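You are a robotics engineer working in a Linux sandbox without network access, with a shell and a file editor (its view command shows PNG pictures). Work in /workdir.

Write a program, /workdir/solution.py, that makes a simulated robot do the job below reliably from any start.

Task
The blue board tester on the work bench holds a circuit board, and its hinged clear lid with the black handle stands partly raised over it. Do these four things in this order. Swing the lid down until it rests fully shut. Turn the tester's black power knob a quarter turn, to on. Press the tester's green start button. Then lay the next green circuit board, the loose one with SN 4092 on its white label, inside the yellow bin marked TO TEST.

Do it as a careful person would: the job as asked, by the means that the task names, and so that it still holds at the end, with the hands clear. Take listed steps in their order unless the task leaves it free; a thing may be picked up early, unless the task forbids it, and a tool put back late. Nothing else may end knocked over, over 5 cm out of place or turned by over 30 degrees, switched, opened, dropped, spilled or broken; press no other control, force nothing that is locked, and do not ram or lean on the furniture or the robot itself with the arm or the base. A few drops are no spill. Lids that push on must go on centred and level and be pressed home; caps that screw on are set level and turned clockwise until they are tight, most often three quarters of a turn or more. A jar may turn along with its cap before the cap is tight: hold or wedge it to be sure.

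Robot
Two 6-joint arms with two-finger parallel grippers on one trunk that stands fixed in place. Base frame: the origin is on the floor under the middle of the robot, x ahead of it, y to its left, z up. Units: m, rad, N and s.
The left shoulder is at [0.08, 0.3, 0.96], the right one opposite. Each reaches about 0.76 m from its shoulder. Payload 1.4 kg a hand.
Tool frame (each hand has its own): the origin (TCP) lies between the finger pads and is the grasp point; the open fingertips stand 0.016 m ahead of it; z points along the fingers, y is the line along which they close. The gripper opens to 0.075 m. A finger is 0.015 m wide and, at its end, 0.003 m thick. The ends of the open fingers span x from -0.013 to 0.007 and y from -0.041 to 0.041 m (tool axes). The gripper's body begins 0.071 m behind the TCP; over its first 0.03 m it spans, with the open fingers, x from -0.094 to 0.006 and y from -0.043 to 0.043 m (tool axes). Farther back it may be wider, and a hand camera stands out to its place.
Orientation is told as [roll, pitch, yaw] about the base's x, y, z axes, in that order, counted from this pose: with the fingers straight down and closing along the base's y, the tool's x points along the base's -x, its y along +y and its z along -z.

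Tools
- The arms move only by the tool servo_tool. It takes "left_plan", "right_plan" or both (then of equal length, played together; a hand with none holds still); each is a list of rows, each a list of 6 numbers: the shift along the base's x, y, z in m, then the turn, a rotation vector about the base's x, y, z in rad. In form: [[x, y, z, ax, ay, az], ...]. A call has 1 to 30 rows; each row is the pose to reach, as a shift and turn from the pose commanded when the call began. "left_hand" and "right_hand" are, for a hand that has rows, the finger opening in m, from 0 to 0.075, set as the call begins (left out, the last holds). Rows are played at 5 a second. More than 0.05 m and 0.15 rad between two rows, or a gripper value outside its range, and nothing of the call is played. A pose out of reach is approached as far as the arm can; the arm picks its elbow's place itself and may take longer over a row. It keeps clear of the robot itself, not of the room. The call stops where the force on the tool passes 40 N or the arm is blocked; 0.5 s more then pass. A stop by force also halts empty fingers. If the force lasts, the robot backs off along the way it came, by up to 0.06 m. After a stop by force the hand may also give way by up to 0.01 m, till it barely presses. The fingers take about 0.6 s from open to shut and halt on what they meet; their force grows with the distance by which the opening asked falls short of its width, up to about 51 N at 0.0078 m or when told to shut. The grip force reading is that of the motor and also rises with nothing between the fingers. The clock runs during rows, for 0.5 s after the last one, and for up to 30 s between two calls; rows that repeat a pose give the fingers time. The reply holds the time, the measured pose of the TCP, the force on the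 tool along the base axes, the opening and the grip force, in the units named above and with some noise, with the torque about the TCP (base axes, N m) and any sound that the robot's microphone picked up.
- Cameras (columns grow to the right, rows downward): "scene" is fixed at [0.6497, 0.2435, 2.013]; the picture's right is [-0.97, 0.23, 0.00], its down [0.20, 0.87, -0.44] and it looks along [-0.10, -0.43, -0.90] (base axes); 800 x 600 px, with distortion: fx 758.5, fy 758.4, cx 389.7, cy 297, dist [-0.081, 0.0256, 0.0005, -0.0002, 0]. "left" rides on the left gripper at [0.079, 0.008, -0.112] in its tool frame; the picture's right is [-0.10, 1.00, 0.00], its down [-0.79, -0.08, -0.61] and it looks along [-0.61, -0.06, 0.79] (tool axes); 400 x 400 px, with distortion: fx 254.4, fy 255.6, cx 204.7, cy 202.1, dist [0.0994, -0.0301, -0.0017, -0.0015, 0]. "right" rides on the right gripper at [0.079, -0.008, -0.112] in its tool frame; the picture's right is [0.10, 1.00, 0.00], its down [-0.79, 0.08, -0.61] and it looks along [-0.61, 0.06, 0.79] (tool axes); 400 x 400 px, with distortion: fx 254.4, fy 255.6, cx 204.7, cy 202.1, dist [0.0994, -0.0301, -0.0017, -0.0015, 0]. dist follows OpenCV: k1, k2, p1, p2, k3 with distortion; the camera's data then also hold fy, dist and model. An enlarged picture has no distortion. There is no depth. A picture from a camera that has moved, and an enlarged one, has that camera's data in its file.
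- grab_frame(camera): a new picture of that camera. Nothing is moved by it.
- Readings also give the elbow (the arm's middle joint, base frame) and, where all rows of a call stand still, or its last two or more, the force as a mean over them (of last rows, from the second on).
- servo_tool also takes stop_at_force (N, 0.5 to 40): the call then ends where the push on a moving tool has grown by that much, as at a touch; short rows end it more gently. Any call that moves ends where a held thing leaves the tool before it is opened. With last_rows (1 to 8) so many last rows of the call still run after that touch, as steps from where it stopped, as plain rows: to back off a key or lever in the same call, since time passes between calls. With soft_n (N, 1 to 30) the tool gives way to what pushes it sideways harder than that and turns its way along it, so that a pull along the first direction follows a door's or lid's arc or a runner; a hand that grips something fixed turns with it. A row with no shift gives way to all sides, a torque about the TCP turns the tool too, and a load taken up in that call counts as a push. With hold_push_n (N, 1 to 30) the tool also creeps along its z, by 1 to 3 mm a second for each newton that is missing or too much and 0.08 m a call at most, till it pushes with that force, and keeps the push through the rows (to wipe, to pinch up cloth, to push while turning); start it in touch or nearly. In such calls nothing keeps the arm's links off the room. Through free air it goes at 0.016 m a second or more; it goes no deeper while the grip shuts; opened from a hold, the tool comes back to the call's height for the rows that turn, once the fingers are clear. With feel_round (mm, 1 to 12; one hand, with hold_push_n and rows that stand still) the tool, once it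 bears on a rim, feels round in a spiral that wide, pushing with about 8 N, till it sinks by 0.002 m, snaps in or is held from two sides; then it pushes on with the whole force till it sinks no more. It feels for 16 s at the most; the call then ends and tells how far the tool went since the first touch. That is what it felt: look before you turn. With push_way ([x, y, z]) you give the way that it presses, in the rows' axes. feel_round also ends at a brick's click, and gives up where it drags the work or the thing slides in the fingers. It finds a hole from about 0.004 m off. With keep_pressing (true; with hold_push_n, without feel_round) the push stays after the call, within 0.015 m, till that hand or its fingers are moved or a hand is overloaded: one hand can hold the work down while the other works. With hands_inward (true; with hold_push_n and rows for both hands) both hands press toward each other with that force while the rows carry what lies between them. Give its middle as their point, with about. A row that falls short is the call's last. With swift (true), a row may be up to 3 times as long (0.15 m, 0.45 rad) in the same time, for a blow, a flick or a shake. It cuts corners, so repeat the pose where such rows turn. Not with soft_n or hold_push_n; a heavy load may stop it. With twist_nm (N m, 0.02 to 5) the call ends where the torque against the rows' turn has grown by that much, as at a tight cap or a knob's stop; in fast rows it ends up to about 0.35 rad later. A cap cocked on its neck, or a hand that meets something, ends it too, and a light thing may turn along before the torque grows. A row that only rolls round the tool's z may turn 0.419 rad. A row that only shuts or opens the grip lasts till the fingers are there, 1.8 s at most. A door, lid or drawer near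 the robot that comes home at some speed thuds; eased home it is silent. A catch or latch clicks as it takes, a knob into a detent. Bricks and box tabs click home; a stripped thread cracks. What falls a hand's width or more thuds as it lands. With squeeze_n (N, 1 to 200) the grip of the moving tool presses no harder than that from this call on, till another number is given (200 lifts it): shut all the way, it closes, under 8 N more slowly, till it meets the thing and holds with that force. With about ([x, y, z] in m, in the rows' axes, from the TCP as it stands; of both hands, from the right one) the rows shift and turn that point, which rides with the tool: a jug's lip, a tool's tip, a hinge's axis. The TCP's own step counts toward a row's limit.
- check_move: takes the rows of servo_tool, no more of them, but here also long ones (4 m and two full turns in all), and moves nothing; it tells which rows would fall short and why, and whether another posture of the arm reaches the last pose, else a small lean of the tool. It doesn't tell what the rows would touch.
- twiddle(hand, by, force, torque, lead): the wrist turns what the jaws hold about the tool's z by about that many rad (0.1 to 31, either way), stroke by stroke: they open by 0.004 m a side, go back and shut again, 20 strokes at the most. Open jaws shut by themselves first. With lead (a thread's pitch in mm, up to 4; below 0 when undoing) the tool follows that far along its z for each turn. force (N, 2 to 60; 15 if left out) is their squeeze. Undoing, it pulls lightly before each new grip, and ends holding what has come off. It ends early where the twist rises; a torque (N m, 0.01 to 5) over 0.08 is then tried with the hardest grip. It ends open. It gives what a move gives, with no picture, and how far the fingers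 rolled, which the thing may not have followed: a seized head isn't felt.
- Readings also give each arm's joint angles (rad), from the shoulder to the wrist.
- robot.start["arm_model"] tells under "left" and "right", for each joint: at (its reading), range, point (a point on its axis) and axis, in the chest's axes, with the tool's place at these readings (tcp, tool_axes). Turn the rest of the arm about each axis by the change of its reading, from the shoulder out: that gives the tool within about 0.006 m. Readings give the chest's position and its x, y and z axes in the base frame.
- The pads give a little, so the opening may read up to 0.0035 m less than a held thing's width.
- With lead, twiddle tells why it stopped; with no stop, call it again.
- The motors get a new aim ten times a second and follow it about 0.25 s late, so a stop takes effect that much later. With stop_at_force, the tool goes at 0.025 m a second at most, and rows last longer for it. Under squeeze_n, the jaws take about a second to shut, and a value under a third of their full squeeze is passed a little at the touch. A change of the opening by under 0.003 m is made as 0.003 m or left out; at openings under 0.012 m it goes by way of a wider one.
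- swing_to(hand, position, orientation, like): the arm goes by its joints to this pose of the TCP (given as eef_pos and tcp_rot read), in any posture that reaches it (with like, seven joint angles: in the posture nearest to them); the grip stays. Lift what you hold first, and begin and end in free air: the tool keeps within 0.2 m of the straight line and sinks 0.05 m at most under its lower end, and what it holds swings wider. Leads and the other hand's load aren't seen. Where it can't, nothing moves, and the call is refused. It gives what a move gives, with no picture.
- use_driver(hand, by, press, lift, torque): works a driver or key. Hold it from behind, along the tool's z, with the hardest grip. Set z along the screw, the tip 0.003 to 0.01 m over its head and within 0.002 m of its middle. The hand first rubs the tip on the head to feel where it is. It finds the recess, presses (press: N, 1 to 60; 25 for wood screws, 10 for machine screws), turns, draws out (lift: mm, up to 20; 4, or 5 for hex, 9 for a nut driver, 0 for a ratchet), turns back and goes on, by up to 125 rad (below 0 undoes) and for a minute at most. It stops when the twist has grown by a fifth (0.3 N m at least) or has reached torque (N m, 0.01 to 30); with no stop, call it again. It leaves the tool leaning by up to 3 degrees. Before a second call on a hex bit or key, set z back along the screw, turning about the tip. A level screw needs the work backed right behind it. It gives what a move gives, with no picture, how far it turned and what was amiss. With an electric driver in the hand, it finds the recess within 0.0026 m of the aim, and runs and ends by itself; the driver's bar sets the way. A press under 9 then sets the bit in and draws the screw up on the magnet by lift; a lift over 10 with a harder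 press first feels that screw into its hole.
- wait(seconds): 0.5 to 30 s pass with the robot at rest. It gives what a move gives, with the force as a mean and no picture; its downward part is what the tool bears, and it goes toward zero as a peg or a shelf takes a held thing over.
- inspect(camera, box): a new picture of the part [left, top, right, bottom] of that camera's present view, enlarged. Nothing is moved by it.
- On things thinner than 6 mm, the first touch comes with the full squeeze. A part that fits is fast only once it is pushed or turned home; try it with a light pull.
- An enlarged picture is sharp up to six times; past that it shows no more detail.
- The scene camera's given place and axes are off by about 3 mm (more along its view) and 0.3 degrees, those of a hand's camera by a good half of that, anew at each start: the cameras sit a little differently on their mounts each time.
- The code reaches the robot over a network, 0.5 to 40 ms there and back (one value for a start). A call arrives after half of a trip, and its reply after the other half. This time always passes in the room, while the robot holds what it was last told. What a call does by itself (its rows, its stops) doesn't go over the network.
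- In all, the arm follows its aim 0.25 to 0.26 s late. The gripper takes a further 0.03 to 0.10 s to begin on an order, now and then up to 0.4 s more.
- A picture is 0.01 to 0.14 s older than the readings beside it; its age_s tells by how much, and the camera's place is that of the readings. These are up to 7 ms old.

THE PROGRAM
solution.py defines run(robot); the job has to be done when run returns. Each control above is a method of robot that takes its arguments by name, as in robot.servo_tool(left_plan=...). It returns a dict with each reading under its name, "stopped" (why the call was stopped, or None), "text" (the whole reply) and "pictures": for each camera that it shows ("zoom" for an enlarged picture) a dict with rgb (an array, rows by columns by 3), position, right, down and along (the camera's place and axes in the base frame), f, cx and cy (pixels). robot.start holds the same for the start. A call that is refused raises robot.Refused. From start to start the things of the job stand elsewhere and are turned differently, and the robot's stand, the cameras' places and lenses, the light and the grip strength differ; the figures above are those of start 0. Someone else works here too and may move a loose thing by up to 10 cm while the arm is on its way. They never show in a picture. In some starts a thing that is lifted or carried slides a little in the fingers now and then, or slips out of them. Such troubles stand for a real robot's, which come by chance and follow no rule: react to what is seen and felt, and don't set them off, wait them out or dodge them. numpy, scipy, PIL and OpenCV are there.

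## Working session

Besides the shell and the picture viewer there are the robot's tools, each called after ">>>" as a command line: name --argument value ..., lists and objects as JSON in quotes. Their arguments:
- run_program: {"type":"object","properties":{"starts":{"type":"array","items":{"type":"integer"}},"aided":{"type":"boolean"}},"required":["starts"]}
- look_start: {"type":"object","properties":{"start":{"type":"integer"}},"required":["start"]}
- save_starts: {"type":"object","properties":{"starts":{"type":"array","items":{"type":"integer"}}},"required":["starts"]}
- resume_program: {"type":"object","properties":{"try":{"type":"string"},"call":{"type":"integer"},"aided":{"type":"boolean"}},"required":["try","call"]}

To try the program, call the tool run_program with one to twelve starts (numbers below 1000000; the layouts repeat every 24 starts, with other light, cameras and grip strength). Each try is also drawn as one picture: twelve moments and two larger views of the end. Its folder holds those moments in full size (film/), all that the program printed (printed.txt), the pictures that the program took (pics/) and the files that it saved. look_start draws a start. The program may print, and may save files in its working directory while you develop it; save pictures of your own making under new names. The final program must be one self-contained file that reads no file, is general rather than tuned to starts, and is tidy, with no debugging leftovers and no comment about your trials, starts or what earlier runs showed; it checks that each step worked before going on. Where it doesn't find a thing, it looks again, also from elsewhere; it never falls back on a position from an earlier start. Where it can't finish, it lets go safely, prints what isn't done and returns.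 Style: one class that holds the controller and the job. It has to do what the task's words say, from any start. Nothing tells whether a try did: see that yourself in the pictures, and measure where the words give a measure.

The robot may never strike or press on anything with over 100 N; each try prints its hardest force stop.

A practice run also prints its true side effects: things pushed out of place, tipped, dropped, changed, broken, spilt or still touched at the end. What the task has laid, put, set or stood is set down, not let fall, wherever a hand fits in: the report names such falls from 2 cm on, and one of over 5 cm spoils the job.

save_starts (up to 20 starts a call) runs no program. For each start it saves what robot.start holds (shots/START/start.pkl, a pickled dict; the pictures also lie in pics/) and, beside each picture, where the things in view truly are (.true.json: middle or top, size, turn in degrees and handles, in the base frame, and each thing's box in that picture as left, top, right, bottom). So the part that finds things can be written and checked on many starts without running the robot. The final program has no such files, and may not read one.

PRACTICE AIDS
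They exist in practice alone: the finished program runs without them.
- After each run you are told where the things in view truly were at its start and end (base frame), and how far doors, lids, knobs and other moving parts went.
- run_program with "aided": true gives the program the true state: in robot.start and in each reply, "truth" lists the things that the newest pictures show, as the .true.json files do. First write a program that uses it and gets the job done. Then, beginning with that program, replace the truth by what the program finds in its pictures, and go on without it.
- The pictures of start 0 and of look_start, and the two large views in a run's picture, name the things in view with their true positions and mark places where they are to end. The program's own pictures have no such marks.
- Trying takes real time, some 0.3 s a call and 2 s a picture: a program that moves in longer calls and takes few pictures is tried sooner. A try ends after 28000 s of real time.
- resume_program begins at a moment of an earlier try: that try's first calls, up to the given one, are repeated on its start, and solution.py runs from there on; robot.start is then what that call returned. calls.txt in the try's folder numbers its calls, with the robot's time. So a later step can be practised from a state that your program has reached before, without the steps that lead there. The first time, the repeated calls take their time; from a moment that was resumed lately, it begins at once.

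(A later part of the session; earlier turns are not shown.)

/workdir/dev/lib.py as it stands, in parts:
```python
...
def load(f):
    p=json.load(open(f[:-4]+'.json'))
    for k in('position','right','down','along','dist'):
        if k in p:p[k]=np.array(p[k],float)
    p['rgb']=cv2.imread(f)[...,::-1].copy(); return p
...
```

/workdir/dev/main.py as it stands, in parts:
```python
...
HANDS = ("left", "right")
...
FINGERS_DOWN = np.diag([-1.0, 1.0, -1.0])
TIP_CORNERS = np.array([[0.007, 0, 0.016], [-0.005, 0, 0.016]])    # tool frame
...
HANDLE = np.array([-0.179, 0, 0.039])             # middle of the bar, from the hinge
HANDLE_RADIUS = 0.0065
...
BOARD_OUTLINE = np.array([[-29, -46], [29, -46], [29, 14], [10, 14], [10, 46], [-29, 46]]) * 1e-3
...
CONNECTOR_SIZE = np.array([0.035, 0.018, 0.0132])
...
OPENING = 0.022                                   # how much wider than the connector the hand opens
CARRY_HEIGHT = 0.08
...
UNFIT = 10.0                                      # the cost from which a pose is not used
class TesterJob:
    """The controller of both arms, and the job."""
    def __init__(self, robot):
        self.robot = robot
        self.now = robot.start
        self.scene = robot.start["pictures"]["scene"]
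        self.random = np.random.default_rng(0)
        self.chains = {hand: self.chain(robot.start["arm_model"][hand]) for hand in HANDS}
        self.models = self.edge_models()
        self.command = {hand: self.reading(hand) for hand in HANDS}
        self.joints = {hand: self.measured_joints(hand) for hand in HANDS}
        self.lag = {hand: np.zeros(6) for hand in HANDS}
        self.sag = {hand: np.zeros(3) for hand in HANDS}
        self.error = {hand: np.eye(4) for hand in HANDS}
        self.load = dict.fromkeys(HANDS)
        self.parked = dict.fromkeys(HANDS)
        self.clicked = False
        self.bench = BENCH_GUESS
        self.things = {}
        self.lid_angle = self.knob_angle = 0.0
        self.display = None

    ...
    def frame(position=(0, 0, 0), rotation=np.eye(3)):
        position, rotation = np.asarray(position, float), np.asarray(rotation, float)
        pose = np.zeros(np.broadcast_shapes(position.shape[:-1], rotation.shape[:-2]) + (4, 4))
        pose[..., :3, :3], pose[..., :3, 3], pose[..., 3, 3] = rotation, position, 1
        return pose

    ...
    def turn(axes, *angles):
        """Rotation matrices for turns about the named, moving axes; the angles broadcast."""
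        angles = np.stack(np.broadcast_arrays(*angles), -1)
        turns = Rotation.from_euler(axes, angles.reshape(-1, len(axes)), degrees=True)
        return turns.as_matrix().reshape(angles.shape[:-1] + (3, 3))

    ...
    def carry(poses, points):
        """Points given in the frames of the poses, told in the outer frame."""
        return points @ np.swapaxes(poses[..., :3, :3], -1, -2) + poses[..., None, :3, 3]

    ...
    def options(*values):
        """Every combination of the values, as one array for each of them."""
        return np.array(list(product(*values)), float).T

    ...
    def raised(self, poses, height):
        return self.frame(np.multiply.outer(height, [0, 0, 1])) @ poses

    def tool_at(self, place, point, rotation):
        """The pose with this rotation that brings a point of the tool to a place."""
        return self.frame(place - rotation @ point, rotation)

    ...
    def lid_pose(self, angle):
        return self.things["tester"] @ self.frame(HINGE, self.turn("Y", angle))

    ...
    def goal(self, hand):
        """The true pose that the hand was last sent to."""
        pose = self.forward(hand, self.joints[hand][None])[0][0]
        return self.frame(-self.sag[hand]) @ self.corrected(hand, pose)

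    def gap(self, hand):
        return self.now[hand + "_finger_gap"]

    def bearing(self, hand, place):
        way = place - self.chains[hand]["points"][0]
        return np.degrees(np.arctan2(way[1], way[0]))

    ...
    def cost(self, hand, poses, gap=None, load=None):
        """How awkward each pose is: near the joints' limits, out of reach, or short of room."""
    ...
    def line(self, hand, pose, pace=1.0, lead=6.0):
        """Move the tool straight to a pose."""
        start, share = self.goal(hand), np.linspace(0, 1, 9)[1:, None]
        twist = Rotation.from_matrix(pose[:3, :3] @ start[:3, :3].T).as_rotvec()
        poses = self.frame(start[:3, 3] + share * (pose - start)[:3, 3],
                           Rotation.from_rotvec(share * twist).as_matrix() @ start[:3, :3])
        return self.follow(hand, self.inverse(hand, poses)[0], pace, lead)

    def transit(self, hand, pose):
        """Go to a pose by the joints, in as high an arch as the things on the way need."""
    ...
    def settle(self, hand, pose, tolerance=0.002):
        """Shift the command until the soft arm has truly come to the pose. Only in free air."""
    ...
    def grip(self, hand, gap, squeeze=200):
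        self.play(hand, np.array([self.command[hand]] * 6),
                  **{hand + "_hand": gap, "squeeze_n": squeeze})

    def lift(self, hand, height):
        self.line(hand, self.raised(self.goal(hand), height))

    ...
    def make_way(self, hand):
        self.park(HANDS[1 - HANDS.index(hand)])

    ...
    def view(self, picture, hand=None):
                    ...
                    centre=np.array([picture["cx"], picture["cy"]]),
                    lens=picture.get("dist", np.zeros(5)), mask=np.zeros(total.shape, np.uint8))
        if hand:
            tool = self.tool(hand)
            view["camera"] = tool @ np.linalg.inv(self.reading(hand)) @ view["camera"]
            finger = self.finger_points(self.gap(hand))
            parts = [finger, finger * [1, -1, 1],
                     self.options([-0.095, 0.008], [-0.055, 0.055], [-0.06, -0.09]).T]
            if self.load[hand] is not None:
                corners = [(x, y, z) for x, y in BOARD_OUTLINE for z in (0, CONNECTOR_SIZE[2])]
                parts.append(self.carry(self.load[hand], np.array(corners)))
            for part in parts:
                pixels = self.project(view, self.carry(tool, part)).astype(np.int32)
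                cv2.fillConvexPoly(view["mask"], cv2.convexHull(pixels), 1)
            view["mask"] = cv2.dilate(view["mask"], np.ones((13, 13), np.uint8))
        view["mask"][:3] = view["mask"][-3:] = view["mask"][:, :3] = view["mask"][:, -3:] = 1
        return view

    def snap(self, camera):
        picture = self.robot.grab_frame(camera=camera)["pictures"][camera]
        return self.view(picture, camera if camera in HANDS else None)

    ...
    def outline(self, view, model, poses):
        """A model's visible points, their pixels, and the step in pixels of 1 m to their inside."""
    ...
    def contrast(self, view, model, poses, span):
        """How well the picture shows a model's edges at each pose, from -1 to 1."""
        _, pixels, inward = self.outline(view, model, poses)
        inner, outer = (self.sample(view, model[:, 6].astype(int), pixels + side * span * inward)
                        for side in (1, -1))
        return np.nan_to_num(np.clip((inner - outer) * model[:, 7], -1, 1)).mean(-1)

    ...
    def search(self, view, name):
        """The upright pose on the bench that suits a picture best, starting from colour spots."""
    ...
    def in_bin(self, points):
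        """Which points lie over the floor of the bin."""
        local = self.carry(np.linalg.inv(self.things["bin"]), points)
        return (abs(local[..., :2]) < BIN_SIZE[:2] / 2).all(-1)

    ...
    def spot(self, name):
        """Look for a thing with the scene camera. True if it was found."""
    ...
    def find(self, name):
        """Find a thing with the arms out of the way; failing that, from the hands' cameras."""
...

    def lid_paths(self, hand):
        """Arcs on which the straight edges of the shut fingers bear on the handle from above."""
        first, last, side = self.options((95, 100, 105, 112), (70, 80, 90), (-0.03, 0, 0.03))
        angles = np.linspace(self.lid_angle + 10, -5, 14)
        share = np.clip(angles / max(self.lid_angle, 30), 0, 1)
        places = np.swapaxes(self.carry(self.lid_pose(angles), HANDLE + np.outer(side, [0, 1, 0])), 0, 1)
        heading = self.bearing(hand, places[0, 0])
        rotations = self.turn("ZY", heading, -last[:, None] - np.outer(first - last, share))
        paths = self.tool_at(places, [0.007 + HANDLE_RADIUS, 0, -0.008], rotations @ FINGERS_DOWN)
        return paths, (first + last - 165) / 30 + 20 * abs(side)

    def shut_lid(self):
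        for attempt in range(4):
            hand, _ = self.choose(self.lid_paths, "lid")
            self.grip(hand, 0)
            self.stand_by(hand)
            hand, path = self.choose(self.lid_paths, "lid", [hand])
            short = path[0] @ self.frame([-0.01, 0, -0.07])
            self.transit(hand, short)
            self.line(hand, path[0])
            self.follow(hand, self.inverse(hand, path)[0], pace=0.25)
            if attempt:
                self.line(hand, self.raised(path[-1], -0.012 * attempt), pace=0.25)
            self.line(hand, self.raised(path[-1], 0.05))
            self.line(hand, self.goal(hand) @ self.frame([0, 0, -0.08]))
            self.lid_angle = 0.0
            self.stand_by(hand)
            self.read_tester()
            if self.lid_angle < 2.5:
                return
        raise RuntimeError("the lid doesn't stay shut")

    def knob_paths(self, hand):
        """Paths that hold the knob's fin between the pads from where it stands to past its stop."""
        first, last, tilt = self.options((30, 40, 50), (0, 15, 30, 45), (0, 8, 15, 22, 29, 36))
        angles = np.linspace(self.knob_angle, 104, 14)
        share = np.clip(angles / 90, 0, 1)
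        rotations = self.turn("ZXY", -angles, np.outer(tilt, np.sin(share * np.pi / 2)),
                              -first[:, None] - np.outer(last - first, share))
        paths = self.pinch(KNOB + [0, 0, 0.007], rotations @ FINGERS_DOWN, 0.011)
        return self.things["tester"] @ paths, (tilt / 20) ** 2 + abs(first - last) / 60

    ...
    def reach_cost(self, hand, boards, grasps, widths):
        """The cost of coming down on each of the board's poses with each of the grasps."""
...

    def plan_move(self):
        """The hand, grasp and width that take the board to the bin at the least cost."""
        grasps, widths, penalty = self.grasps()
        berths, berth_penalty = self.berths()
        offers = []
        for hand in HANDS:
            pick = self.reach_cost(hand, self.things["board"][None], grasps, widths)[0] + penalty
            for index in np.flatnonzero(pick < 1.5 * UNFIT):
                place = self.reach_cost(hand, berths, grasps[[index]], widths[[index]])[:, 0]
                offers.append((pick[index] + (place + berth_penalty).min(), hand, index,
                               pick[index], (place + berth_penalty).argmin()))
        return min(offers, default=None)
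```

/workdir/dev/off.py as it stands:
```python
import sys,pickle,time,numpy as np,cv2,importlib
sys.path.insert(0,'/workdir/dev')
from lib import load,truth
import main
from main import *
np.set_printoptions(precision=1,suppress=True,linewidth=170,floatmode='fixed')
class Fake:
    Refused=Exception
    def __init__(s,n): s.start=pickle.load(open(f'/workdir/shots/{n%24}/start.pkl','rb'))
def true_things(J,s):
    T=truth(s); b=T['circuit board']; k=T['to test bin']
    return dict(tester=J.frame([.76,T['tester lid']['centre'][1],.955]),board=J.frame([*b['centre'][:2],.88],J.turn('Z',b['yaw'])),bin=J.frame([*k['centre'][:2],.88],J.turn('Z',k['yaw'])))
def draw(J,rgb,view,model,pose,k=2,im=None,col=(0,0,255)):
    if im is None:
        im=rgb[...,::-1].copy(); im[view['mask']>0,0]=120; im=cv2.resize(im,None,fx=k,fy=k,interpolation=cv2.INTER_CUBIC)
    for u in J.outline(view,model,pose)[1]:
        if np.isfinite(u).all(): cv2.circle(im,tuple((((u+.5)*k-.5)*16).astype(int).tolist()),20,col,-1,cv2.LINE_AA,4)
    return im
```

```bash
cd /workdir/dev && python3 - <<'EOF'
s=open('main.py').read()
a=s.index('    def plan_move(self):')
s=s[:a]+'''    def route_costs(self, hand, boards):
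        """The cost of taking the board from each pose with each grasp, and on into the bin."""
        grasps, widths, penalty = self.grasps()
        berths, berth_penalty = self.berths()
        costs = self.reach_cost(hand, boards, grasps, widths) + penalty
        fit = (costs < UNFIT).any(0)
        onward = self.reach_cost(hand, berths, grasps[fit], widths[fit]) + berth_penalty[:, None]
        costs[costs >= UNFIT] += 2 * UNFIT
        costs[:, fit] += np.minimum(onward.min(0), 1.5 * UNFIT)
        return costs

    def pick_up(self):
        """Take the board by its connector. Gives the hand that holds it, or None."""
        grasps, widths, _ = self.grasps()
        board = self.things["board"]
        costs = np.array([self.route_costs(hand, board[None])[0] for hand in HANDS])
        if costs.min() >= 3 * UNFIT:
            raise RuntimeError("the board can't be reached where it lies")
        side, index = np.unravel_index(costs.argmin(), costs.shape)
        hand, pose, width = HANDS[side], board @ grasps[index], widths[index]
        self.make_way(hand)
        self.grip(hand, width + OPENING)
        self.transit(hand, self.raised(pose @ self.frame([0.01, 0, -0.06]), 0.065))
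        if not self.sight(hand, "board"):
            return None
        for height in (0.065, 0.03):
            self.line(hand, self.raised(pose, height))
        self.sight(hand, "board")
        self.line(hand, self.raised(pose, 0.012), pace=0.4)
        self.settle(hand, self.raised(pose, 0.012))
        self.line(hand, pose, pace=0.4)
        self.grip(hand, 0, squeeze=25)
        if abs(self.gap(hand) - width) > 0.007:
            self.grip(hand, width + OPENING)
            self.lift(hand, CARRY_HEIGHT)
            return None
        self.load[hand], self.width = np.linalg.inv(grasps[index]), width
        self.line(hand, self.raised(pose, CARRY_HEIGHT), pace=0.6)
        return hand

    def still_holds(self, hand):
        """Whether the board is still between the fingers; if so, see how it lies in them."""
        if self.gap(hand) < self.width / 2:
            self.load[hand] = None
            return False
        tool = self.tool(hand)
        doubt = np.array([0.08, 0.08, 0.08, 0.004, 0.004, 0.004])
        pose, seen, matched = self.refine(self.snap(hand), self.models["board"],
                                          tool @ self.load[hand], tool[:3, 3], doubt)
        if seen > 0.25 and matched > 0.6:
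            self.load[hand] = np.linalg.inv(tool) @ pose
        return True

    def bin_has_moved(self, hand):
        """Whether a camera shows the bin clearly better somewhere else than where it was."""
        for view in (self.snap("scene"), self.snap(hand)):
            poses = np.array([self.things["bin"], self.search(view, "bin")])
            here, there = self.contrast(view, self.models["bin"], poses, 0.01)
            if here < 0.75 * there - 0.05:
                return True
        return False

    def rest_pose(self, hand):
        """The tool pose that lays the held board in the bin, or else where it can be taken anew.

        Also gives whether that place is in the bin.
        """
        grasp, width = np.linalg.inv(self.load[hand])[None], np.array([self.width])
        berths, penalty = self.berths()
        costs = self.reach_cost(hand, berths, grasp, width)[:, 0] + penalty
        if costs.min() < 1.5 * UNFIT:
            return berths[costs.argmin()] @ grasp[0], True
        x, y, yaw = self.options((-0.34, -0.28), np.arange(-0.3, 0.31, 0.1), range(0, 360, 30))
        places = np.c_[x + self.things["tester"][0, 3], y, np.full(len(x), self.bench)]
        spots = self.frame(places, self.turn("Z", yaw))
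        spots = spots[np.linalg.norm((places - self.things["bin"][:3, 3]), axis=1) > 0.18]
        costs = self.reach_cost(hand, spots, grasp, width)[:, 0]
        spots, costs = spots[np.argsort(costs)[:40]], np.sort(costs)[:40]
        costs += np.min([self.route_costs(other, spots).min(1) for other in HANDS], 0)
        return spots[costs.argmin()] @ grasp[0], False

    def put_down(self, hand):
        """Carry the board to its place and let go once it rests there, unless it slips first."""
        start = self.goal(hand)
        for _ in range(5):
            if not self.still_holds(hand):
                return
            pose, _ = self.rest_pose(hand)
            self.transit(hand, self.raised(pose, CARRY_HEIGHT))
            if self.bin_has_moved(hand):
                self.transit(hand, start)
                if not self.spot("bin"):
                    self.sight(hand, "bin", anywhere=True)
                continue
            if not self.still_holds(hand):
                return
            pose, _ = self.rest_pose(hand)
            self.transit(hand, self.raised(pose, CARRY_HEIGHT - 0.005))
            self.settle(hand, self.raised(pose, CARRY_HEIGHT - 0.005), 0.004)
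            self.line(hand, self.raised(pose, -0.01), pace=0.4)
            if (self.tool(hand) - pose)[2, 3] < 0.015:
                self.let_go(hand)
                return
            self.line(hand, self.raised(pose, CARRY_HEIGHT))
        raise RuntimeError("the board can't be set down in the bin")

    def let_go(self, hand):
        self.grip(hand, self.width + 0.014)
        self.load[hand] = None
        self.lift(hand, CARRY_HEIGHT + 0.015)

    def board_is_in_bin(self):
        corners = np.c_[BOARD_OUTLINE, np.zeros(len(BOARD_OUTLINE))]
        return self.in_bin(self.carry(self.things["board"], corners)).all()

    def move_board(self):
        for _ in range(8):
            self.find("bin")
            self.find("board")
            if self.board_is_in_bin():
                return
            hand = self.pick_up()
            if hand:
                self.put_down(hand)
        raise RuntimeError("the board doesn't get into the bin")

    # ----------------------------------------------------------------- the job

    def look_around(self):
        for hand in HANDS:
            self.lift(hand, max(0.0, self.bench + 0.11 - self.goal(hand)[2, 3]))
        self.find("tester")
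        self.find("bin")
        self.read_tester()

    def run(self):
        steps = {"shutting the lid": self.shut_lid, "turning the power knob": self.turn_knob,
                 "pressing start": self.press_start, "laying the board in the bin": self.move_board}
        try:
            self.look_around()
            for name, step in list(steps.items()):
                step()
                del steps[name]
        except (RuntimeError, self.robot.Refused) as trouble:
            print(f"Stopped: {trouble}. Not done: {', '.join(steps)}.")


def run(robot):
    TesterJob(robot).run()
'''
a=s.index('    def lid_paths'); b=s.index('    def shut_lid')
s=s[:a]+'''    def lid_paths(self, hand):
        """Arcs on which the straight edges of the shut fingers bear on the handle from above."""
        first, last, side, overlap = self.options((95, 100, 105, 110), (70, 80, 90),
                                                  (-0.035, 0, 0.035), (0.024, 0.018, 0.012))
        angles = np.r_[self.lid_angle, np.linspace(self.lid_angle, -5, 12)]
        share = np.clip(angles / max(self.lid_angle, 30), 0, 1)
        places = self.carry(self.lid_pose(angles), HANDLE + np.outer(side, [0, 1, 0]))
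        rotations = self.turn("ZY", self.bearing(hand, places[0, 0]),
                              -last[:, None] - np.outer(first - last, share)) @ FINGERS_DOWN
        paths = self.tool_at(np.swapaxes(places, 0, 1), TIP_CORNERS[0], rotations)
        beyond = 0.024 + np.outer(overlap - 0.024, share)
        paths = paths @ self.frame(np.multiply.outer(beyond, [0, 0, 1]) - [HANDLE_RADIUS, 0, 0])
        paths[:, 0] = self.raised(paths[:, 0], 0.025)
        return paths, (first + last - 165) / 30 + 20 * abs(side) + 400 * (0.024 - overlap)

'''+s[b:]
s=s.replace("self.options((30, 40, 50), (0, 15, 30, 45), (0, 8, 15, 22, 29, 36))","self.options((40, 47, 54), (-10, 5, 20, 35), (0, 10, 20, 27, 31, 35))")
s=s.replace('''            if self.load[hand] is not None:
                corners = [(x, y, z) for x, y in BOARD_OUTLINE for z in (0, CONNECTOR_SIZE[2])]
                parts.append(self.carry(self.load[hand], np.array(corners)))
''','')
s=s.replace("        self.load = dict.fromkeys(HANDS)\n","        self.load = dict.fromkeys(HANDS)\n        self.width = 0.0\n")
open('main.py','w').write(s)
EOF
cat > hook.py <<'EOF'


# ===== development hook =====
import pickle, time
np.set_printoptions(precision=1, suppress=True, linewidth=200, floatmode='fixed')
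class Dev(TesterJob):
    def __init__(s, robot):
        s.f = open('log.txt', 'w'); s.k = 0; s.T = {}; s.t0 = time.time()
        super().__init__(robot)
    def log(s, *a): print('%6.1f' % s.now['time'], *a, file=s.f, flush=True)
    def state(s):
        for t in s.now.get('truth') or []:
            if t['name'] == 'circuit board' and t['centre'][0] > .64 and t['centre'][2] > .9: continue
            s.T[t['name']] = t
        g = lambda n, k='now': s.T.get(n, {}).get(k)
        return (g('tester lid'), g('tester power switch'), g('green start button'), g('circuit board', 'centre'), g('circuit board', 'yaw'), g('circuit board', 'tilt')) if s.T else ''
    def play(s, hand, commands, **kw):
        r = super().play(hand, commands, **kw); import sys
        fr = sys._getframe(1); who = []
        while fr and len(who) < 3:
            if fr.f_code.co_name not in ('follow',): who.append(fr.f_code.co_name)
            fr = fr.f_back
        t = s.tool(hand); g = s.goal(hand)
        s.log(hand[0], '/'.join(who[:2]), 'n', len(commands), 'p', t[:3, 3] * 1e3, 'err', (t - g)[:3, 3] * 1e3, 'r%.1f' % np.degrees(Rotation.from_matrix(t[:3, :3] @ g[:3, :3].T).magnitude()),
              'F', np.array(s.now[hand + '_contact_force']).round().astype(int), 'gap %.1f' % (s.gap(hand) * 1e3), s.now.get('heard') or '', s.now['stopped'] or '', [k for k in s.now if 'out of reach' in k] or '', s.state())
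        return r
    def view(s, picture, hand=None):
        v = super().view(picture, hand); v['rgb'] = picture['rgb']; return v
    def show(s, view, model, pose, tag):
        k = 2 if view['hand'] else 1
        im = view['rgb'][..., ::-1].copy(); im[view['mask'] > 0, 0] = 120; im = cv2.resize(im, None, fx=k, fy=k, interpolation=cv2.INTER_CUBIC)
        for u in s.outline(view, model, pose)[1]:
            if np.isfinite(u).all(): cv2.circle(im, tuple((((u + .5) * k - .5) * 16).astype(int).tolist()), 24, (0, 0, 255), -1, cv2.LINE_AA, 4)
        s.k += 1; cv2.imwrite('fit_%02d_%s.jpg' % (s.k, tag), im)
    def refine(s, view, model, guess, pivot, doubt):
        p, seen, m = super().refine(view, model, guess, pivot, doubt); name = [k for k, v in s.models.items() if v is model][0]
        s.show(view, model, p, name); D = p @ np.linalg.inv(guess)
        pickle.dump(dict(view={k: v for k, v in view.items() if k != 'channels'}, name=name, guess=guess, pivot=pivot, doubt=doubt, pose=p, things=s.things), open('fit_%02d.pkl' % s.k, 'wb'))
        s.log('  FIT', s.k, name, view['hand'], 'seen %.2f m %.2f' % (seen, m), 'd', (s.carry(D, pivot[None])[0] - pivot) * 1e3, np.degrees(Rotation.from_matrix(D[:3, :3]).as_rotvec()), 'at', p[:3, 3] * 1e3, '%.1f' % s.yaw(p))
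        return p, seen, m
    def best_angle(s, views, name, angles, poses, spans):
        a = super().best_angle(views, name, angles, poses, spans)
        sc = sum(s.contrast(v, s.models[name], poses, sp) for v in views for sp in spans); s.show(views[0], s.models[name], poses[sc.argmax()], name)
        s.log('  ANGLE', s.k, name, a, 'score %.2f' % sc.max()); return a
    def sight(s, hand, name, anywhere=False):
        r = super().sight(hand, name, anywhere); e = s.error[hand]
        s.log('  ERROR', r, e[:3, 3] * 1e3, np.degrees(Rotation.from_matrix(e[:3, :3]).as_rotvec())); return r
    def read_tester(s):
        super().read_tester(); s.log('  DISPLAY %.2f' % s.display.mean())
    def bin_has_moved(s, hand):
        r = super().bin_has_moved(hand); s.log('  BINMOVED', r); return r
def run(robot):
    d = Dev(robot); d.run(); print('sim %.0f s real %.0f s' % (d.now['time'], time.time() - d.t0))
EOF
cat > build.sh <<'EOF'
cd /workdir; cat dev/main.py dev/hook.py > solution.py; python3 -c "import ast;ast.parse(open('solution.py').read())"
EOF
bash build.sh
cat > p1.py <<'EOF'
from off import *
for s in (3,0,2,11,1):
    J=TesterJob(Fake(s)); J.things=true_things(J,s); J.lid_angle=35; t0=time.time(); out=f'{s:2d} {J.things["tester"][1,3]:.2f}'
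    for hand in HANDS: J.error[hand][2,3]=-.006
    for nm,f in(('lid',J.lid_paths),('knob',J.knob_paths),('btn',J.button_paths)):
        best=[]
        for h in HANDS:
            p,pen=f(h); c=J.cost(h,p).max(1)+pen; best.append((c.min(),h,c.argmin()))
        c,h,i=min(best); 
        o=dict(lid=J.options((95, 100, 105, 110), (70, 80, 90), (-35, 0, 35),(24,18,12)),knob=J.options((40, 47, 54), (-10, 5, 20, 35), (0, 10, 20, 27, 31, 35)),btn=J.options((25, 35, 45, 55, 62), (-90, 90)))[nm][:,i]
        out+=f' | {nm} {h[0]} {c:.1f} {o.astype(int)}'; J.lid_angle=0
    print(out,'%.1fs'%(time.time()-t0))
EOF
python3 p1.py
```

```text
 3 -0.25 | lid r 0.8 [100  70   0  24] | knob r 3.8 [47 20 35] | btn r 1.3 [45 90] 0.4s
 0 -0.20 | lid r 0.9 [100  70   0  24] | knob r 3.7 [54  5 31] | btn r 1.3 [45 90] 0.4s
 2 -0.15 | lid r 1.3 [105  70   0  24] | knob r 4.1 [54  5 31] | btn r 1.6 [45 90] 0.4s
11 -0.10 | lid r 2.0 [110  70   0  24] | knob r 5.5 [54  5 35] | btn r 2.1 [55 90] 0.5s
 1 0.15 | lid l 1.3 [105  70   0  24] | knob l 5.3 [54 35 35] | btn l 1.3 [ 45 -90] 0.4s
```

>>> run_program --starts '[0]' --aided true

```text
start 0: the program ran to its end; ended at 164 s after 132 calls; force stops 0; side effects: none; picture: runs/009_start0/film.png
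truly, at the start (base frame, m): tester lid middle [0.812, -0.2, 1.056], turned to 35.0 degrees (shut 0.0, open 100.0); tester power switch middle [0.647, -0.29, 0.966], turned to 0.0 degrees (shut 0.0, open 90.0); green start button middle [0.645, -0.11, 0.961], slid to -0.0 (shut 0.0, open 0.004); circuit board middle [0.455, -0.08, 0.887], turned 148.0 degrees; test bin top [0.489, -0.267, 0.884], turned -21.0 degrees; to test bin middle [0.489, -0.267, 0.91], turned -21.0 degrees; rework bin middle [0.68, 0.435, 0.91], turned -180.0 degrees; circuit board middle [0.668, -0.548, 0.918], turned 179.0 degrees
truly, at the end (base frame, m): tester lid middle [0.793, -0.2, 0.998], turned to -0.0 degrees (shut 0.0, open 100.0); tester power switch middle [0.647, -0.29, 0.966], turned to 90.0 degrees (shut 0.0, open 90.0); green start button middle [0.645, -0.11, 0.961], slid to -0.0 (shut 0.0, open 0.004); circuit board middle [0.482, -0.276, 0.891], turned -110.0 degrees; test bin top [0.489, -0.267, 0.884], turned -21.0 degrees; to test bin middle [0.489, -0.267, 0.91], turned -21.0 degrees
truly, parts that move: tester lid turns from 0 (shut) to 100 (open) degrees: 35 at the start, -0 to 35 on the way, -0 at the end; tester power switch turns from 0 (shut) to 90 (open) degrees: 0 at the start, 0 to 90 on the way, 90 at the end; green start button slides from 0 (shut) to 4 (open) mm: -0 at the start, -0 to 4 on the way, -0 at the end; yellow read button slides from 0 (shut) to 4 (open) mm: -0 at the start, -0 to -0 on the way, -0 at the end
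sim 163 s real 336 s
```

```bash
cd /workdir; cut -c1-210 runs/009_start0/log.txt | sed 's/  */ /g'
```

```text
 1.4 l line/lift n 4 p [300.5 300.3 992.2] err [-2.0 0.5 2.2] r0.2 F [ 1 0 -2] gap 75.1 (35.0, 0.0, -0.0, [0.455, -0.08, 0.887], 148.0, 0)
 2.9 r line/lift n 5 p [ 292.7 -379.2 992.3] err [0.3 0.1 2.3] r0.1 F [ 0 0 -2] gap 75.1 (35.0, 0.0, -0.0, [0.455, -0.08, 0.887], 148.0, 0)
 5.4 l transit/park n 10 p [ 214.8 481.2 1018.6] err [ 0.6 -2.7 -0.5] r0.7 F [2 0 0] gap 75.1 (35.0, 0.0, -0.0, [0.455, -0.08, 0.887], 148.0, 0)
 8.7 r transit/park n 10 p [ 213.5 -482.7 1017.7] err [-0.7 1.2 -1.4] r0.2 F [1 0 0] gap 75.1 (35.0, 0.0, -0.0, [0.455, -0.08, 0.887], 148.0, 0)
 9.4 FIT 1 tester None seen 1.00 m 0.94 d [-0.4 0.8 -0.5] [-0.1 0.0 -0.2] at [ 763.5 -198.1 954.5] 0.1
 9.4 FIT 2 bin None seen 1.00 m 0.66 d [-1.1 -0.2 -1.6] [-0.0 -0.0 0.4] at [ 492.4 -267.3 877.9] 158.7
 9.4 ANGLE 3 lid 34.5 score 1.03
 9.4 ANGLE 4 knob 2.0 score 1.04
 9.4 DISPLAY 0.00
 13.5 r grip/shut_lid n 6 p [ 213.7 -482.5 1017.6] err [-0.5 1.4 -1.5] r0.3 F [1 0 0] gap 0.0 (35.0, 0.0, -0.0, [0.455, -0.08, 0.887], 148.0, 0)
 16.9 r transit/stand_by n 14 p [ 494.0 -233.3 1058.8] err [-2.3 3.5 -5.7] r1.1 F [1 0 3] gap 0.0 (35.0, 0.0, -0.0, [0.455, -0.08, 0.887], 148.0, 0)
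 16.9 FIT 5 tester right seen 1.00 m 0.84 d [ 2.9 -1.2 -4.0] [-4.9 0.2 2.3] at [ 764.5 -197.4 946.3] 2.5
 16.9 ERROR True [-2.8 1.0 4.0] [ 4.9 -0.2 -2.3]
 19.5 r transit/shut_lid n 9 p [ 707.9 -202.3 1169.0] err [-0.4 1.9 2.7] r0.4 F [-6 -2 0] gap 0.0 (35.0, 0.0, -0.0, [0.455, -0.08, 0.887], 148.0, 0)
 20.6 r line/shut_lid n 3 p [ 777.1 -197.1 1172.1] err [-1.5 0.5 3.5] r0.4 F [-10 0 -2] gap 0.0 (35.0, 0.0, -0.0, [0.455, -0.08, 0.887], 148.0, 0)
 26.2 r shut_lid/run n 25 p [ 732.7 -195.2 1043.3] err [ 3.8 1.9 14.7] r3.2 F [8 2 3] gap 0.0 click (-0.0, 0.0, -0.0, [0.455, -0.08, 0.887], 148.0, 0)
 27.3 r line/shut_lid n 3 p [ 728.1 -195.7 1080.7] err [-0.8 1.4 2.1] r0.6 F [-14 -4 -6] gap 0.0 (-0.0, 0.0, -0.0, [0.455, -0.08, 0.887], 148.0, 0)
 28.6 r line/shut_lid n 4 p [ 654.5 -203.2 1105.7] err [ 0.4 0.9 -0.3] r0.4 F [ 6 -1 3] gap 0.0 (-0.0, 0.0, -0.0, [0.455, -0.08, 0.887], 148.0, 0)
 30.4 r transit/stand_by n 6 p [ 496.4 -238.4 1064.3] err [ 0.1 -1.6 -0.1] r0.3 F [4 0 2] gap 0.0 (-0.0, 0.0, -0.0, [0.455, -0.08, 0.887], 148.0, 0)
 30.4 FIT 6 tester right seen 1.00 m 0.83 d [-0.1 -1.2 0.6] [-0.0 0.1 -0.1] at [ 763.4 -199.9 954.7] 0.0
 30.4 ERROR True [-2.8 2.3 3.4] [ 4.9 -0.3 -2.2]
 30.4 ANGLE 7 lid 0.5 score 1.44
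 30.4 ANGLE 8 knob 2.0 score 1.04
 30.4 DISPLAY 0.00
 33.1 r grip/turn_knob n 6 p [ 493.8 -237.3 1061.8] err [-2.5 -1.8 -2.0] r0.8 F [3 1 0] gap 29.9 (-0.0, 0.0, -0.0, [0.455, -0.08, 0.887], 148.0, 0)
 34.1 r transit/stand_by n 2 p [ 494.1 -238.3 1062.9] err [-2.2 -1.5 -1.5] r0.7 F [ 0 0 -2] gap 29.9 (-0.0, 0.0, -0.0, [0.455, -0.08, 0.887], 148.0, 0)
 34.1 FIT 9 tester right seen 1.00 m 0.86 d [-0.3 -0.0 0.5] [ 0.0 -0.0 0.0] at [ 763.3 -198.0 955.0] 0.2
 34.1 ERROR True [-2.5 2.3 3.0] [ 4.9 -0.3 -2.2]
 36.1 r transit/come_down n 6 p [ 640.6 -291.0 1038.2] err [-1.6 -2.8 1.4] r0.4 F [-4 0 -2] gap 29.9 (-0.0, 0.0, -0.0, [0.455, -0.08, 0.887], 148.0, 0)
 37.0 r line/come_down n 2 p [ 640.1 -291.1 1025.1] err [-2.1 -2.9 -1.7] r0.5 F [8 0 3] gap 29.9 (-0.0, 0.0, -0.0, [0.455, -0.08, 0.887], 148.0, 0)
 37.0 FIT 10 tester right seen 0.53 m 0.88 d [-1.6 -0.8 0.7] [0.3 0.6 0.3] at [ 760.8 -198.0 954.3] 0.4
 37.0 ERROR True [-0.9 3.1 2.3] [ 4.6 -0.9 -2.5]
 38.2 r line/come_down n 2 p [ 638.7 -288.5 1019.4] err [-3.5 -0.3 -3.4] r0.7 F [5 1 1] gap 29.9 (-0.0, 0.0, -0.0, [0.455, -0.08, 0.887], 148.0, 0)
 39.1 r line/settle n 2 p [ 639.1 -289.0 1025.1] err [-3.1 -0.8 2.3] r0.5 F [-5 0 -2] gap 29.9 (-0.0, 0.0, -0.0, [0.455, -0.08, 0.887], 148.0, 0)
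 40.0 r line/settle n 2 p [ 640.8 -288.6 1026.5] err [-1.4 -0.4 3.7] r0.4 F [-6 0 -3] gap 29.9 (-0.0, 0.0, -0.0, [0.455, -0.08, 0.887], 148.0, 0)
 41.0 r line/settle n 2 p [ 641.2 -288.4 1024.1] err [-1.0 -0.2 1.3] r0.5 F [-5 -1 -1] gap 29.9 (-0.0, 0.0, -0.0, [0.455, -0.08, 0.887], 148.0, 0)
 41.9 r line/come_down n 2 p [ 645.9 -288.5 1007.0] err [ 3.7 -0.3 5.2] r0.6 F [2 1 2] gap 29.9 (-0.0, 0.0, -0.0, [0.455, -0.08, 0.887], 148.0, 0)
 41.9 FIT 11 tester right seen 0.57 m 0.88 d [ 0.3 0.6 -0.8] [ 0.1 -0.1 0.2] at [ 763.6 -197.1 953.9] 0.3
 41.9 ERROR True [-1.2 2.5 3.1] [ 4.5 -0.8 -2.7]
 43.1 r line/come_down n 2 p [ 647.0 -288.6 1004.2] err [ 4.8 -0.3 6.4] r0.9 F [0 1 1] gap 29.9 (-0.0, 0.0, -0.0, [0.455, -0.08, 0.887], 148.0, 0)
 44.0 r line/settle n 2 p [ 643.3 -288.6 989.1] err [ 1.1 -0.3 -8.7] r0.4 F [5 0 2] gap 29.9 (-0.0, 0.0, -0.0, [0.455, -0.08, 0.887], 148.0, 0)
 44.9 r line/settle n 2 p [ 641.9 -288.4 988.2] err [-0.3 -0.1 -9.6] r0.6 F [ 0 0 -2] gap 29.9 (-0.0, 0.0, -0.0, [0.455, -0.08, 0.887], 148.0, 0)
 45.9 r line/settle n 2 p [ 643.1 -288.2 998.5] err [0.9 0.1 0.7] r0.4 F [-1 0 -1] gap 29.9 (-0.0, 0.0, -0.0, [0.455, -0.08, 0.887], 148.0, 0)
 47.0 r line/come_down n 3 p [ 642.0 -288.2 980.6] err [-0.2 0.1 3.8] r0.4 F [6 0 2] gap 29.9 (-0.0, 0.0, -0.0, [0.455, -0.08, 0.887], 148.0, 0)
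 50.1 r grip/turn_knob n 6 p [ 642.5 -287.9 979.9] err [0.3 0.4 3.1] r1.1 F [-3 0 0] gap 9.0 (-0.0, 1.0, -0.0, [0.455, -0.08, 0.887], 148.0, 0)
 55.3 r turn_knob/run n 23 p [ 638.9 -289.4 982.4] err [-6.2 -2.9 3.0] r2.2 F [4 0 2] gap 15.1 (-0.0, 65.4, -0.0, [0.455, -0.08, 0.887], 148.0, 0)
 57.1 r turn_knob/run n 4 p [ 638.2 -289.5 982.3] err [-7.1 -3.0 3.1] r2.3 F [6 0 4] gap 15.4 (-0.0, 73.5, -0.0, [0.455, -0.08, 0.887], 148.0, 0)
 58.4 r turn_knob/run n 4 p [ 637.7 -287.8 982.2] err [-7.7 -1.3 3.3] r2.3 F [14 0 6] gap 15.7 (-0.0, 83.4, -0.0, [0.455, -0.08, 0.887], 148.0, 0)
 59.8 r turn_knob/run n 4 p [ 637.1 -288.8 981.8] err [-8.5 -2.2 3.2] r2.8 F [6 0 3] gap 15.7 click (-0.0, 90.0, -0.0, [0.455, -0.08, 0.887], 148.0, 0)
 61.7 r grip/turn_knob n 6 p [ 641.5 -288.1 985.9] err [-4.1 -1.5 7.3] r1.4 F [1 0 0] gap 27.8 (-0.0, 90.0, -0.0, [0.455, -0.08, 0.887], 148.0, 0)
 63.2 r line/lift n 5 p [ 648.8 -286.6 1047.2] err [ 4.6 -0.0 18.6] r1.8 F [-3 1 0] gap 27.8 (-0.0, 90.0, -0.0, [0.455, -0.08, 0.887], 148.0, 0)
 67.2 r transit/stand_by n 17 p [ 497.0 -233.3 1071.0] err [0.7 3.5 6.5] r0.6 F [ 5 -1 1] gap 27.8 (-0.0, 90.0, -0.0, [0.455, -0.08, 0.887], 148.0, 0)
 67.2 FIT 12 tester right seen 1.00 m 0.81 d [0.8 2.0 0.1] [-0.3 -0.6 -0.2] at [ 765.6 -197.5 957.1] -0.0
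 67.2 ERROR True [-2.0 0.5 2.9] [ 4.8 -0.3 -2.6]
 67.2 ANGLE 13 lid 0.5 score 1.43
 67.2 ANGLE 14 knob 90.0 score 0.97
 67.2 DISPLAY 0.25
 69.8 r grip/press_start n 6 p [ 495.9 -235.7 1070.4] err [0.4 3.1 6.1] r0.6 F [4 1 2] gap 0.0 (-0.0, 90.0, -0.0, [0.455, -0.08, 0.887], 148.0, 0)
 70.8 r transit/stand_by n 2 p [ 496.8 -235.8 1070.4] err [0.4 1.0 6.0] r0.4 F [4 0 2] gap 0.0 (-0.0, 90.0, -0.0, [0.455, -0.08, 0.887], 148.0, 0)
 70.8 FIT 15 tester right seen 1.00 m 0.81 d [ 0.1 -0.2 -0.0] [-0.1 0.0 -0.1] at [ 763.7 -199.0 954.2] 0.0
 70.8 ERROR True [-2.2 0.7 2.9] [ 4.9 -0.3 -2.5]
 75.0 r transit/come_down n 17 p [ 638.6 -109.7 1044.5] err [1.4 1.3 6.8] r0.4 F [-9 -6 -4] gap 0.0 (-0.0, 90.0, -0.0, [0.455, -0.08, 0.887], 148.0, 0)
 75.9 r line/come_down n 2 p [ 638.8 -109.2 1028.9] err [1.6 1.8 1.2] r0.8 F [7 2 2] gap 0.0 (-0.0, 90.0, -0.0, [0.455, -0.08, 0.887], 148.0, 0)
 75.9 FIT 16 tester right seen 0.48 m 0.81 d [-0.9 8.2 3.8] [ 0.4 -1.3 0.9] at [ 765.6 -187.5 960.5] 1.0
 75.9 ERROR True [-1.4 -7.5 -0.8] [ 4.4 1.0 -3.4]
 77.1 r line/come_down n 2 p [ 637.7 -106.9 1026.0] err [0.4 4.1 2.2] r0.7 F [7 4 1] gap 0.0 (-0.0, 90.0, -0.0, [0.455, -0.08, 0.887], 148.0, 0)
 78.0 r line/settle n 2 p [ 637.4 -108.6 1024.4] err [0.1 2.4 0.6] r0.7 F [7 4 2] gap 0.0 (-0.0, 90.0, -0.0, [0.455, -0.08, 0.887], 148.0, 0)
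 78.9 r line/settle n 2 p [ 636.7 -109.8 1023.7] err [-0.6 1.2 -0.1] r0.9 F [6 4 2] gap 0.0 (-0.0, 90.0, -0.0, [0.455, -0.08, 0.887], 148.0, 0)
 79.9 r line/come_down n 2 p [ 635.9 -109.5 997.2] err [-1.4 1.5 -0.6] r0.9 F [10 5 1] gap 0.0 (-0.0, 90.0, -0.0, [0.455, -0.08, 0.887], 148.0, 0)
 79.9 FIT 17 tester right seen 0.38 m 0.93 d [ 1.3 -1.6 0.3] [-0.2 -0.1 -0.3] at [ 764.4 -200.6 955.3] -0.2
 79.9 ERROR True [-2.7 -5.9 -1.1] [ 4.6 1.1 -3.1]
 81.0 r line/come_down n 2 p [ 638.0 -116.7 993.4] err [ 0.7 -5.8 -0.4] r0.6 F [-1 0 0] gap 0.0 (-0.0, 90.0, -0.0, [0.455, -0.08, 0.887], 148.0, 0)
 81.9 r line/settle n 2 p [ 637.4 -114.2 994.4] err [ 0.1 -3.3 0.6] r0.6 F [-4 -3 -3] gap 0.0 (-0.0, 90.0, -0.0, [0.455, -0.08, 0.887], 148.0, 0)
 82.9 r line/settle n 2 p [ 638.0 -112.1 997.8] err [ 0.7 -1.2 4.0] r0.3 F [-5 -3 -2] gap 0.0 (-0.0, 90.0, -0.0, [0.455, -0.08, 0.887], 148.0, 0)
 83.8 r line/settle n 2 p [ 637.9 -112.0 997.7] err [ 0.6 -1.1 3.9] r0.3 F [-2 -2 0] gap 0.0 (-0.0, 90.0, -0.0, [0.455, -0.08, 0.887], 148.0, 0)
 84.7 r line/settle n 2 p [ 637.3 -110.4 995.1] err [0.0 0.5 1.3] r0.3 F [2 0 2] gap 0.0 (-0.0, 90.0, -0.0, [0.455, -0.08, 0.887], 148.0, 0)
 85.7 r line/come_down n 2 p [ 637.4 -110.3 982.9] err [0.1 0.6 0.1] r0.4 F [ 0 -1 2] gap 0.0 (-0.0, 90.0, -0.0, [0.455, -0.08, 0.887], 148.0, 0)
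 86.8 r line/press_start n 3 p [ 638.4 -110.8 972.2] err [1.1 0.1 9.4] r1.2 F [1 1 8] gap 0.0 click (-0.0, 90.0, 0.004, [0.455, -0.08, 0.887], 148.0, 0)
 88.1 r line/press_start n 4 p [ 640.8 -110.5 1039.0] err [3.5 0.4 2.2] r0.7 F [-5 -2 -2] gap 0.0 (-0.0, 90.0, -0.0, [0.455, -0.08, 0.887], 148.0, 0)
 92.1 r transit/stand_by n 17 p [ 495.6 -230.8 1063.2] err [-0.7 6.0 -1.3] r0.2 F [4 1 2] gap 0.0 (-0.0, 90.0, -0.0, [0.455, -0.08, 0.887], 148.0, 0)
 92.1 FIT 18 tester right seen 1.00 m 0.82 d [-0.2 -8.9 -3.8] [-0.2 1.4 -0.9] at [ 761.1 -211.7 944.1] -0.8
 92.1 ERROR True [-2.7 3.0 2.8] [ 4.8 -0.2 -2.1]
 92.1 ANGLE 19 lid 0.5 score 1.44
 92.1 ANGLE 20 knob 95.0 score 0.96
 92.1 DISPLAY 0.20
 96.1 r transit/park n 14 p [ 208.8 -481.2 1016.0] err [-5.4 2.6 -3.1] r1.0 F [ 4 -3 2] gap 0.0 (-0.0, 90.0, -0.0, [0.455, -0.08, 0.887], 148.0, 0)
 96.8 FIT 21 bin None seen 1.00 m 0.68 d [-1.7 -0.4 -1.7] [-0.0 -0.0 0.4] at [ 492.4 -267.3 877.8] -21.3
 96.8 FIT 22 board None seen 0.74 m 0.78 d [-1.5 0.2 -0.4] [ 0.0 -0.0 -1.1] at [458.5 -78.8 879.1] 147.8
 101.0 r grip/pick_up n 6 p [ 208.6 -480.9 1016.3] err [-5.6 2.9 -2.8] r1.0 F [ 0 0 -2] gap 40.0 (-0.0, 90.0, -0.0, [0.455, -0.08, 0.887], 148.0, 0)
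 104.7 r transit/pick_up n 16 p [ 412.8 -90.5 1017.3] err [-1.7 1.9 1.7] r0.5 F [-5 -4 -4] gap 40.0 (-0.0, 90.0, -0.0, [0.455, -0.08, 0.887], 148.0, 0)
 104.7 FIT 23 board right seen 0.85 m 0.90 d [-9.6 0.5 -0.0] [1.2 0.3 2.1] at [447.8 -73.7 879.5] 149.9
 104.7 ERROR True [6.9 2.1 2.9] [ 3.6 -0.6 -4.2]
 106.0 r line/pick_up n 3 p [ 443.3 -111.5 964.0] err [-0.3 -0.8 -1.4] r0.3 F [4 3 1] gap 40.0 (-0.0, 90.0, -0.0, [0.429, -0.027, 0.887], 155.0, 0)
 107.3 r line/pick_up n 3 p [ 441.9 -111.2 927.9] err [-1.7 -0.5 -2.5] r0.5 F [-4 -2 0] gap 40.0 (-0.0, 90.0, -0.0, [0.413, 0.007, 0.887], 156.0, 0)
 107.3 FIT 24 board right seen 0.85 m 0.02 d [-10.1 6.1 -5.8] [-0.4 0.7 1.0] at [447.3 -72.8 873.3] 148.8
 107.3 ERROR False [6.9 2.1 2.9] [ 3.6 -0.6 -4.2]
 108.6 r line/pick_up n 3 p [ 442.1 -111.4 910.4] err [-1.5 -0.7 -2.0] r0.6 F [-1 0 2] gap 40.0 (-0.0, 90.0, -0.0, [0.413, 0.007, 0.887], 156.0, 0)
 109.5 r line/settle n 2 p [ 442.1 -111.9 908.3] err [-1.5 -1.2 -4.1] r0.8 F [-2 -2 1] gap 40.0 (-0.0, 90.0, -0.0, [0.413, 0.007, 0.887], 156.0, 0)
 110.5 r line/settle n 2 p [ 443.4 -111.0 910.1] err [-0.2 -0.3 -2.3] r0.8 F [-4 -2 -1] gap 40.0 (-0.0, 90.0, -0.0, [0.413, 0.007, 0.887], 156.0, 0)
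 111.4 r line/settle n 2 p [ 444.1 -110.7 912.0] err [ 0.5 0.0 -0.4] r0.8 F [-4 -1 -1] gap 40.0 (-0.0, 90.0, -0.0, [0.413, 0.007, 0.887], 156.0, 0)
 112.3 r line/pick_up n 2 p [ 445.6 -110.1 904.8] err [2.0 0.6 4.4] r0.5 F [-1 1 2] gap 40.0 (-0.0, 90.0, -0.0, [0.413, 0.007, 0.887], 156.0, 0)
 115.4 r grip/pick_up n 6 p [ 444.8 -110.4 902.6] err [1.2 0.3 2.2] r0.5 F [0 0 1] gap 0.0 (-0.0, 90.0, -0.0, [0.413, 0.007, 0.887], 156.0, 0)
 117.4 r grip/pick_up n 6 p [ 444.7 -110.3 902.5] err [1.1 0.4 2.1] r0.5 F [-1 -1 1] gap 40.0 (-0.0, 90.0, -0.0, [0.413, 0.007, 0.887], 156.0, 0)
 118.7 r line/lift n 4 p [ 445.9 -109.8 982.4] err [2.3 0.9 2.0] r0.8 F [-2 -2 -2] gap 40.0 (-0.0, 90.0, -0.0, [0.413, 0.007, 0.887], 156.0, 0)
 122.4 r transit/park n 16 p [ 214.9 -483.5 1015.6] err [ 0.7 0.3 -3.5] r0.6 F [0 1 0] gap 40.0 (-0.0, 90.0, -0.0, [0.413, 0.007, 0.887], 156.0, 0)
 123.2 FIT 25 bin None seen 1.00 m 0.66 d [-0.4 -0.9 -2.2] [-0.0 -0.0 0.2] at [ 492.4 -267.6 877.3] -21.3
 123.2 FIT 26 board None seen 0.78 m 0.80 d [-0.8 -0.2 0.0] [ 0.0 -0.0 0.9] at [416.2 8.3 879.5] 155.9
 127.3 r grip/pick_up n 6 p [ 214.7 -483.5 1015.3] err [ 0.5 0.3 -3.8] r0.6 F [0 1 1] gap 40.0 (-0.0, 90.0, -0.0, [0.413, 0.007, 0.887], 156.0, 0)
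 131.5 r transit/pick_up n 18 p [ 372.0 -10.2 1015.6] err [-2.5 1.3 0.1] r0.3 F [2 2 1] gap 40.0 (-0.0, 90.0, -0.0, [0.413, 0.007, 0.887], 156.0, 0)
 131.5 FIT 27 board right seen 0.85 m 0.89 d [ 1.1 -1.1 0.3] [ 0.4 -0.8 0.5] at [418.9 8.6 880.6] 156.5
 131.5 ERROR True [5.8 3.2 2.5] [ 3.2 0.1 -4.8]
 133.0 r line/pick_up n 4 p [405.6 -26.0 959.6] err [-0.3 -0.6 -5.8] r0.7 F [1 2 1] gap 40.0 (-0.0, 90.0, -0.0, [0.413, 0.007, 0.887], 156.0, 0)
 133.9 r line/pick_up n 2 p [404.6 -25.8 926.4] err [-1.3 -0.4 -4.0] r0.7 F [2 4 1] gap 40.0 (-0.0, 90.0, -0.0, [0.413, 0.007, 0.887], 156.0, 0)
 133.9 FIT 28 board right seen 0.83 m 0.90 d [ 3.6 -1.3 1.2] [0.8 0.5 0.3] at [419.2 7.7 881.0] 156.3
 133.9 ERROR True [2.2 4.5 1.3] [ 2.4 -0.4 -5.0]
 135.3 r line/pick_up n 3 p [404.4 -26.7 909.0] err [-1.5 -1.3 -3.4] r0.4 F [0 1 2] gap 40.0 (-0.0, 90.0, -0.0, [0.413, 0.007, 0.887], 156.0, 0)
 136.2 r line/settle n 2 p [404.1 -26.9 907.9] err [-1.8 -1.5 -4.5] r0.7 F [-4 -4 -1] gap 40.0 (-0.0, 90.0, -0.0, [0.413, 0.007, 0.887], 156.0, 0)
 137.1 r line/settle n 2 p [406.1 -25.1 912.5] err [0.2 0.3 0.1] r0.5 F [-4 -4 -1] gap 40.0 (-0.0, 90.0, -0.0, [0.413, 0.007, 0.887], 156.0, 0)
 138.0 r line/pick_up n 2 p [407.7 -23.9 904.8] err [1.8 1.5 4.4] r0.3 F [0 0 2] gap 40.0 (-0.0, 90.0, -0.0, [0.413, 0.007, 0.887], 156.0, 0)
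 140.8 r grip/pick_up n 6 p [406.8 -24.3 902.3] err [0.9 1.1 1.9] r0.5 F [0 0 2] gap 16.2 (-0.0, 90.0, -0.0, [0.413, 0.008, 0.887], 156.0, 0)
 142.5 r line/pick_up n 6 p [407.4 -24.3 987.6] err [1.5 1.1 7.2] r0.5 F [-4 -4 -3] gap 16.2 (-0.0, 90.0, -0.0, [0.414, 0.009, 0.972], 156.0, 0)
 142.5 FIT 29 board right seen 0.64 m 0.79 d [-0.1 -1.5 -1.5] [0.5 1.4 0.6] at [416.5 8.3 965.4] 156.6
 146.7 r transit/put_down n 17 p [ 522.7 -274.1 997.8] err [ 1.7 0.5 -1.5] r1.1 F [-3 1 -1] gap 16.2 (-0.0, 90.0, -0.0, [0.484, -0.276, 0.979], -112.0, 8)
 146.7 BINMOVED False
 146.7 FIT 30 board right seen 0.64 m 0.88 d [-0.4 -1.5 0.4] [ 0.9 -0.1 -0.3] at [ 493.3 -267.8 970.9] -111.9
 148.2 r transit/put_down n 2 p [ 524.6 -271.1 995.4] err [3.2 2.0 1.5] r0.7 F [ 2 -1 2] gap 16.2 (-0.0, 90.0, -0.0, [0.486, -0.275, 0.976], -112.0, 9)
 149.2 r line/settle n 2 p [ 521.1 -271.6 988.1] err [-0.3 1.5 -5.8] r1.7 F [6 0 1] gap 16.2 (-0.0, 90.0, -0.0, [0.482, -0.276, 0.969], -111.0, 9)
 150.1 r line/settle n 2 p [ 520.3 -272.4 989.9] err [-1.1 0.7 -4.0] r1.7 F [ 0 0 -3] gap 16.2 (-0.0, 90.0, -0.0, [0.482, -0.276, 0.971], -111.0, 8)
 151.0 r line/settle n 2 p [ 522.6 -272.9 999.9] err [1.2 0.2 6.0] r0.9 F [-3 0 -2] gap 16.2 (-0.0, 90.0, -0.0, [0.484, -0.276, 0.981], -111.0, 9)
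 152.0 r line/settle n 2 p [ 521.6 -273.1 993.5] err [ 0.2 -0.0 -0.4] r1.4 F [6 0 2] gap 16.2 (-0.0, 90.0, -0.0, [0.483, -0.276, 0.975], -111.0, 9)
 154.1 r line/put_down n 8 p [ 520.7 -273.7 916.0] err [-0.7 -0.6 7.1] r0.5 F [-1 0 2] gap 16.2 (-0.0, 90.0, -0.0, [0.482, -0.276, 0.898], -111.0, 8)
 156.0 r grip/let_go n 6 p [ 520.2 -273.2 912.6] err [-1.2 -0.1 3.7] r0.8 F [-3 0 0] gap 32.2 (-0.0, 90.0, -0.0, [0.482, -0.276, 0.891], -110.0, 0)
 157.6 r line/lift n 5 p [ 521.6 -272.1 1014.5] err [ 0.2 1.0 10.6] r0.7 F [-6 0 -2] gap 32.2 (-0.0, 90.0, -0.0, [0.482, -0.276, 0.891], -110.0, 0)
 162.3 r transit/park n 21 p [ 212.2 -484.4 1019.1] err [-2.0 -0.6 0.0] r0.6 F [ 2 -3 3] gap 32.2 (-0.0, 90.0, -0.0, [0.482, -0.276, 0.891], -110.0, 0)
 163.1 FIT 31 bin None seen 1.00 m 0.66 d [-0.8 -0.7 -1.6] [-0.0 0.0 0.3] at [ 492.4 -267.3 877.9] 158.7
 163.1 FIT 32 board None seen 0.78 m 0.83 d [-0.3 1.8 -0.9] [ 0.1 -0.0 0.2] at [ 486.1 -274.8 882.6] -110.2
```

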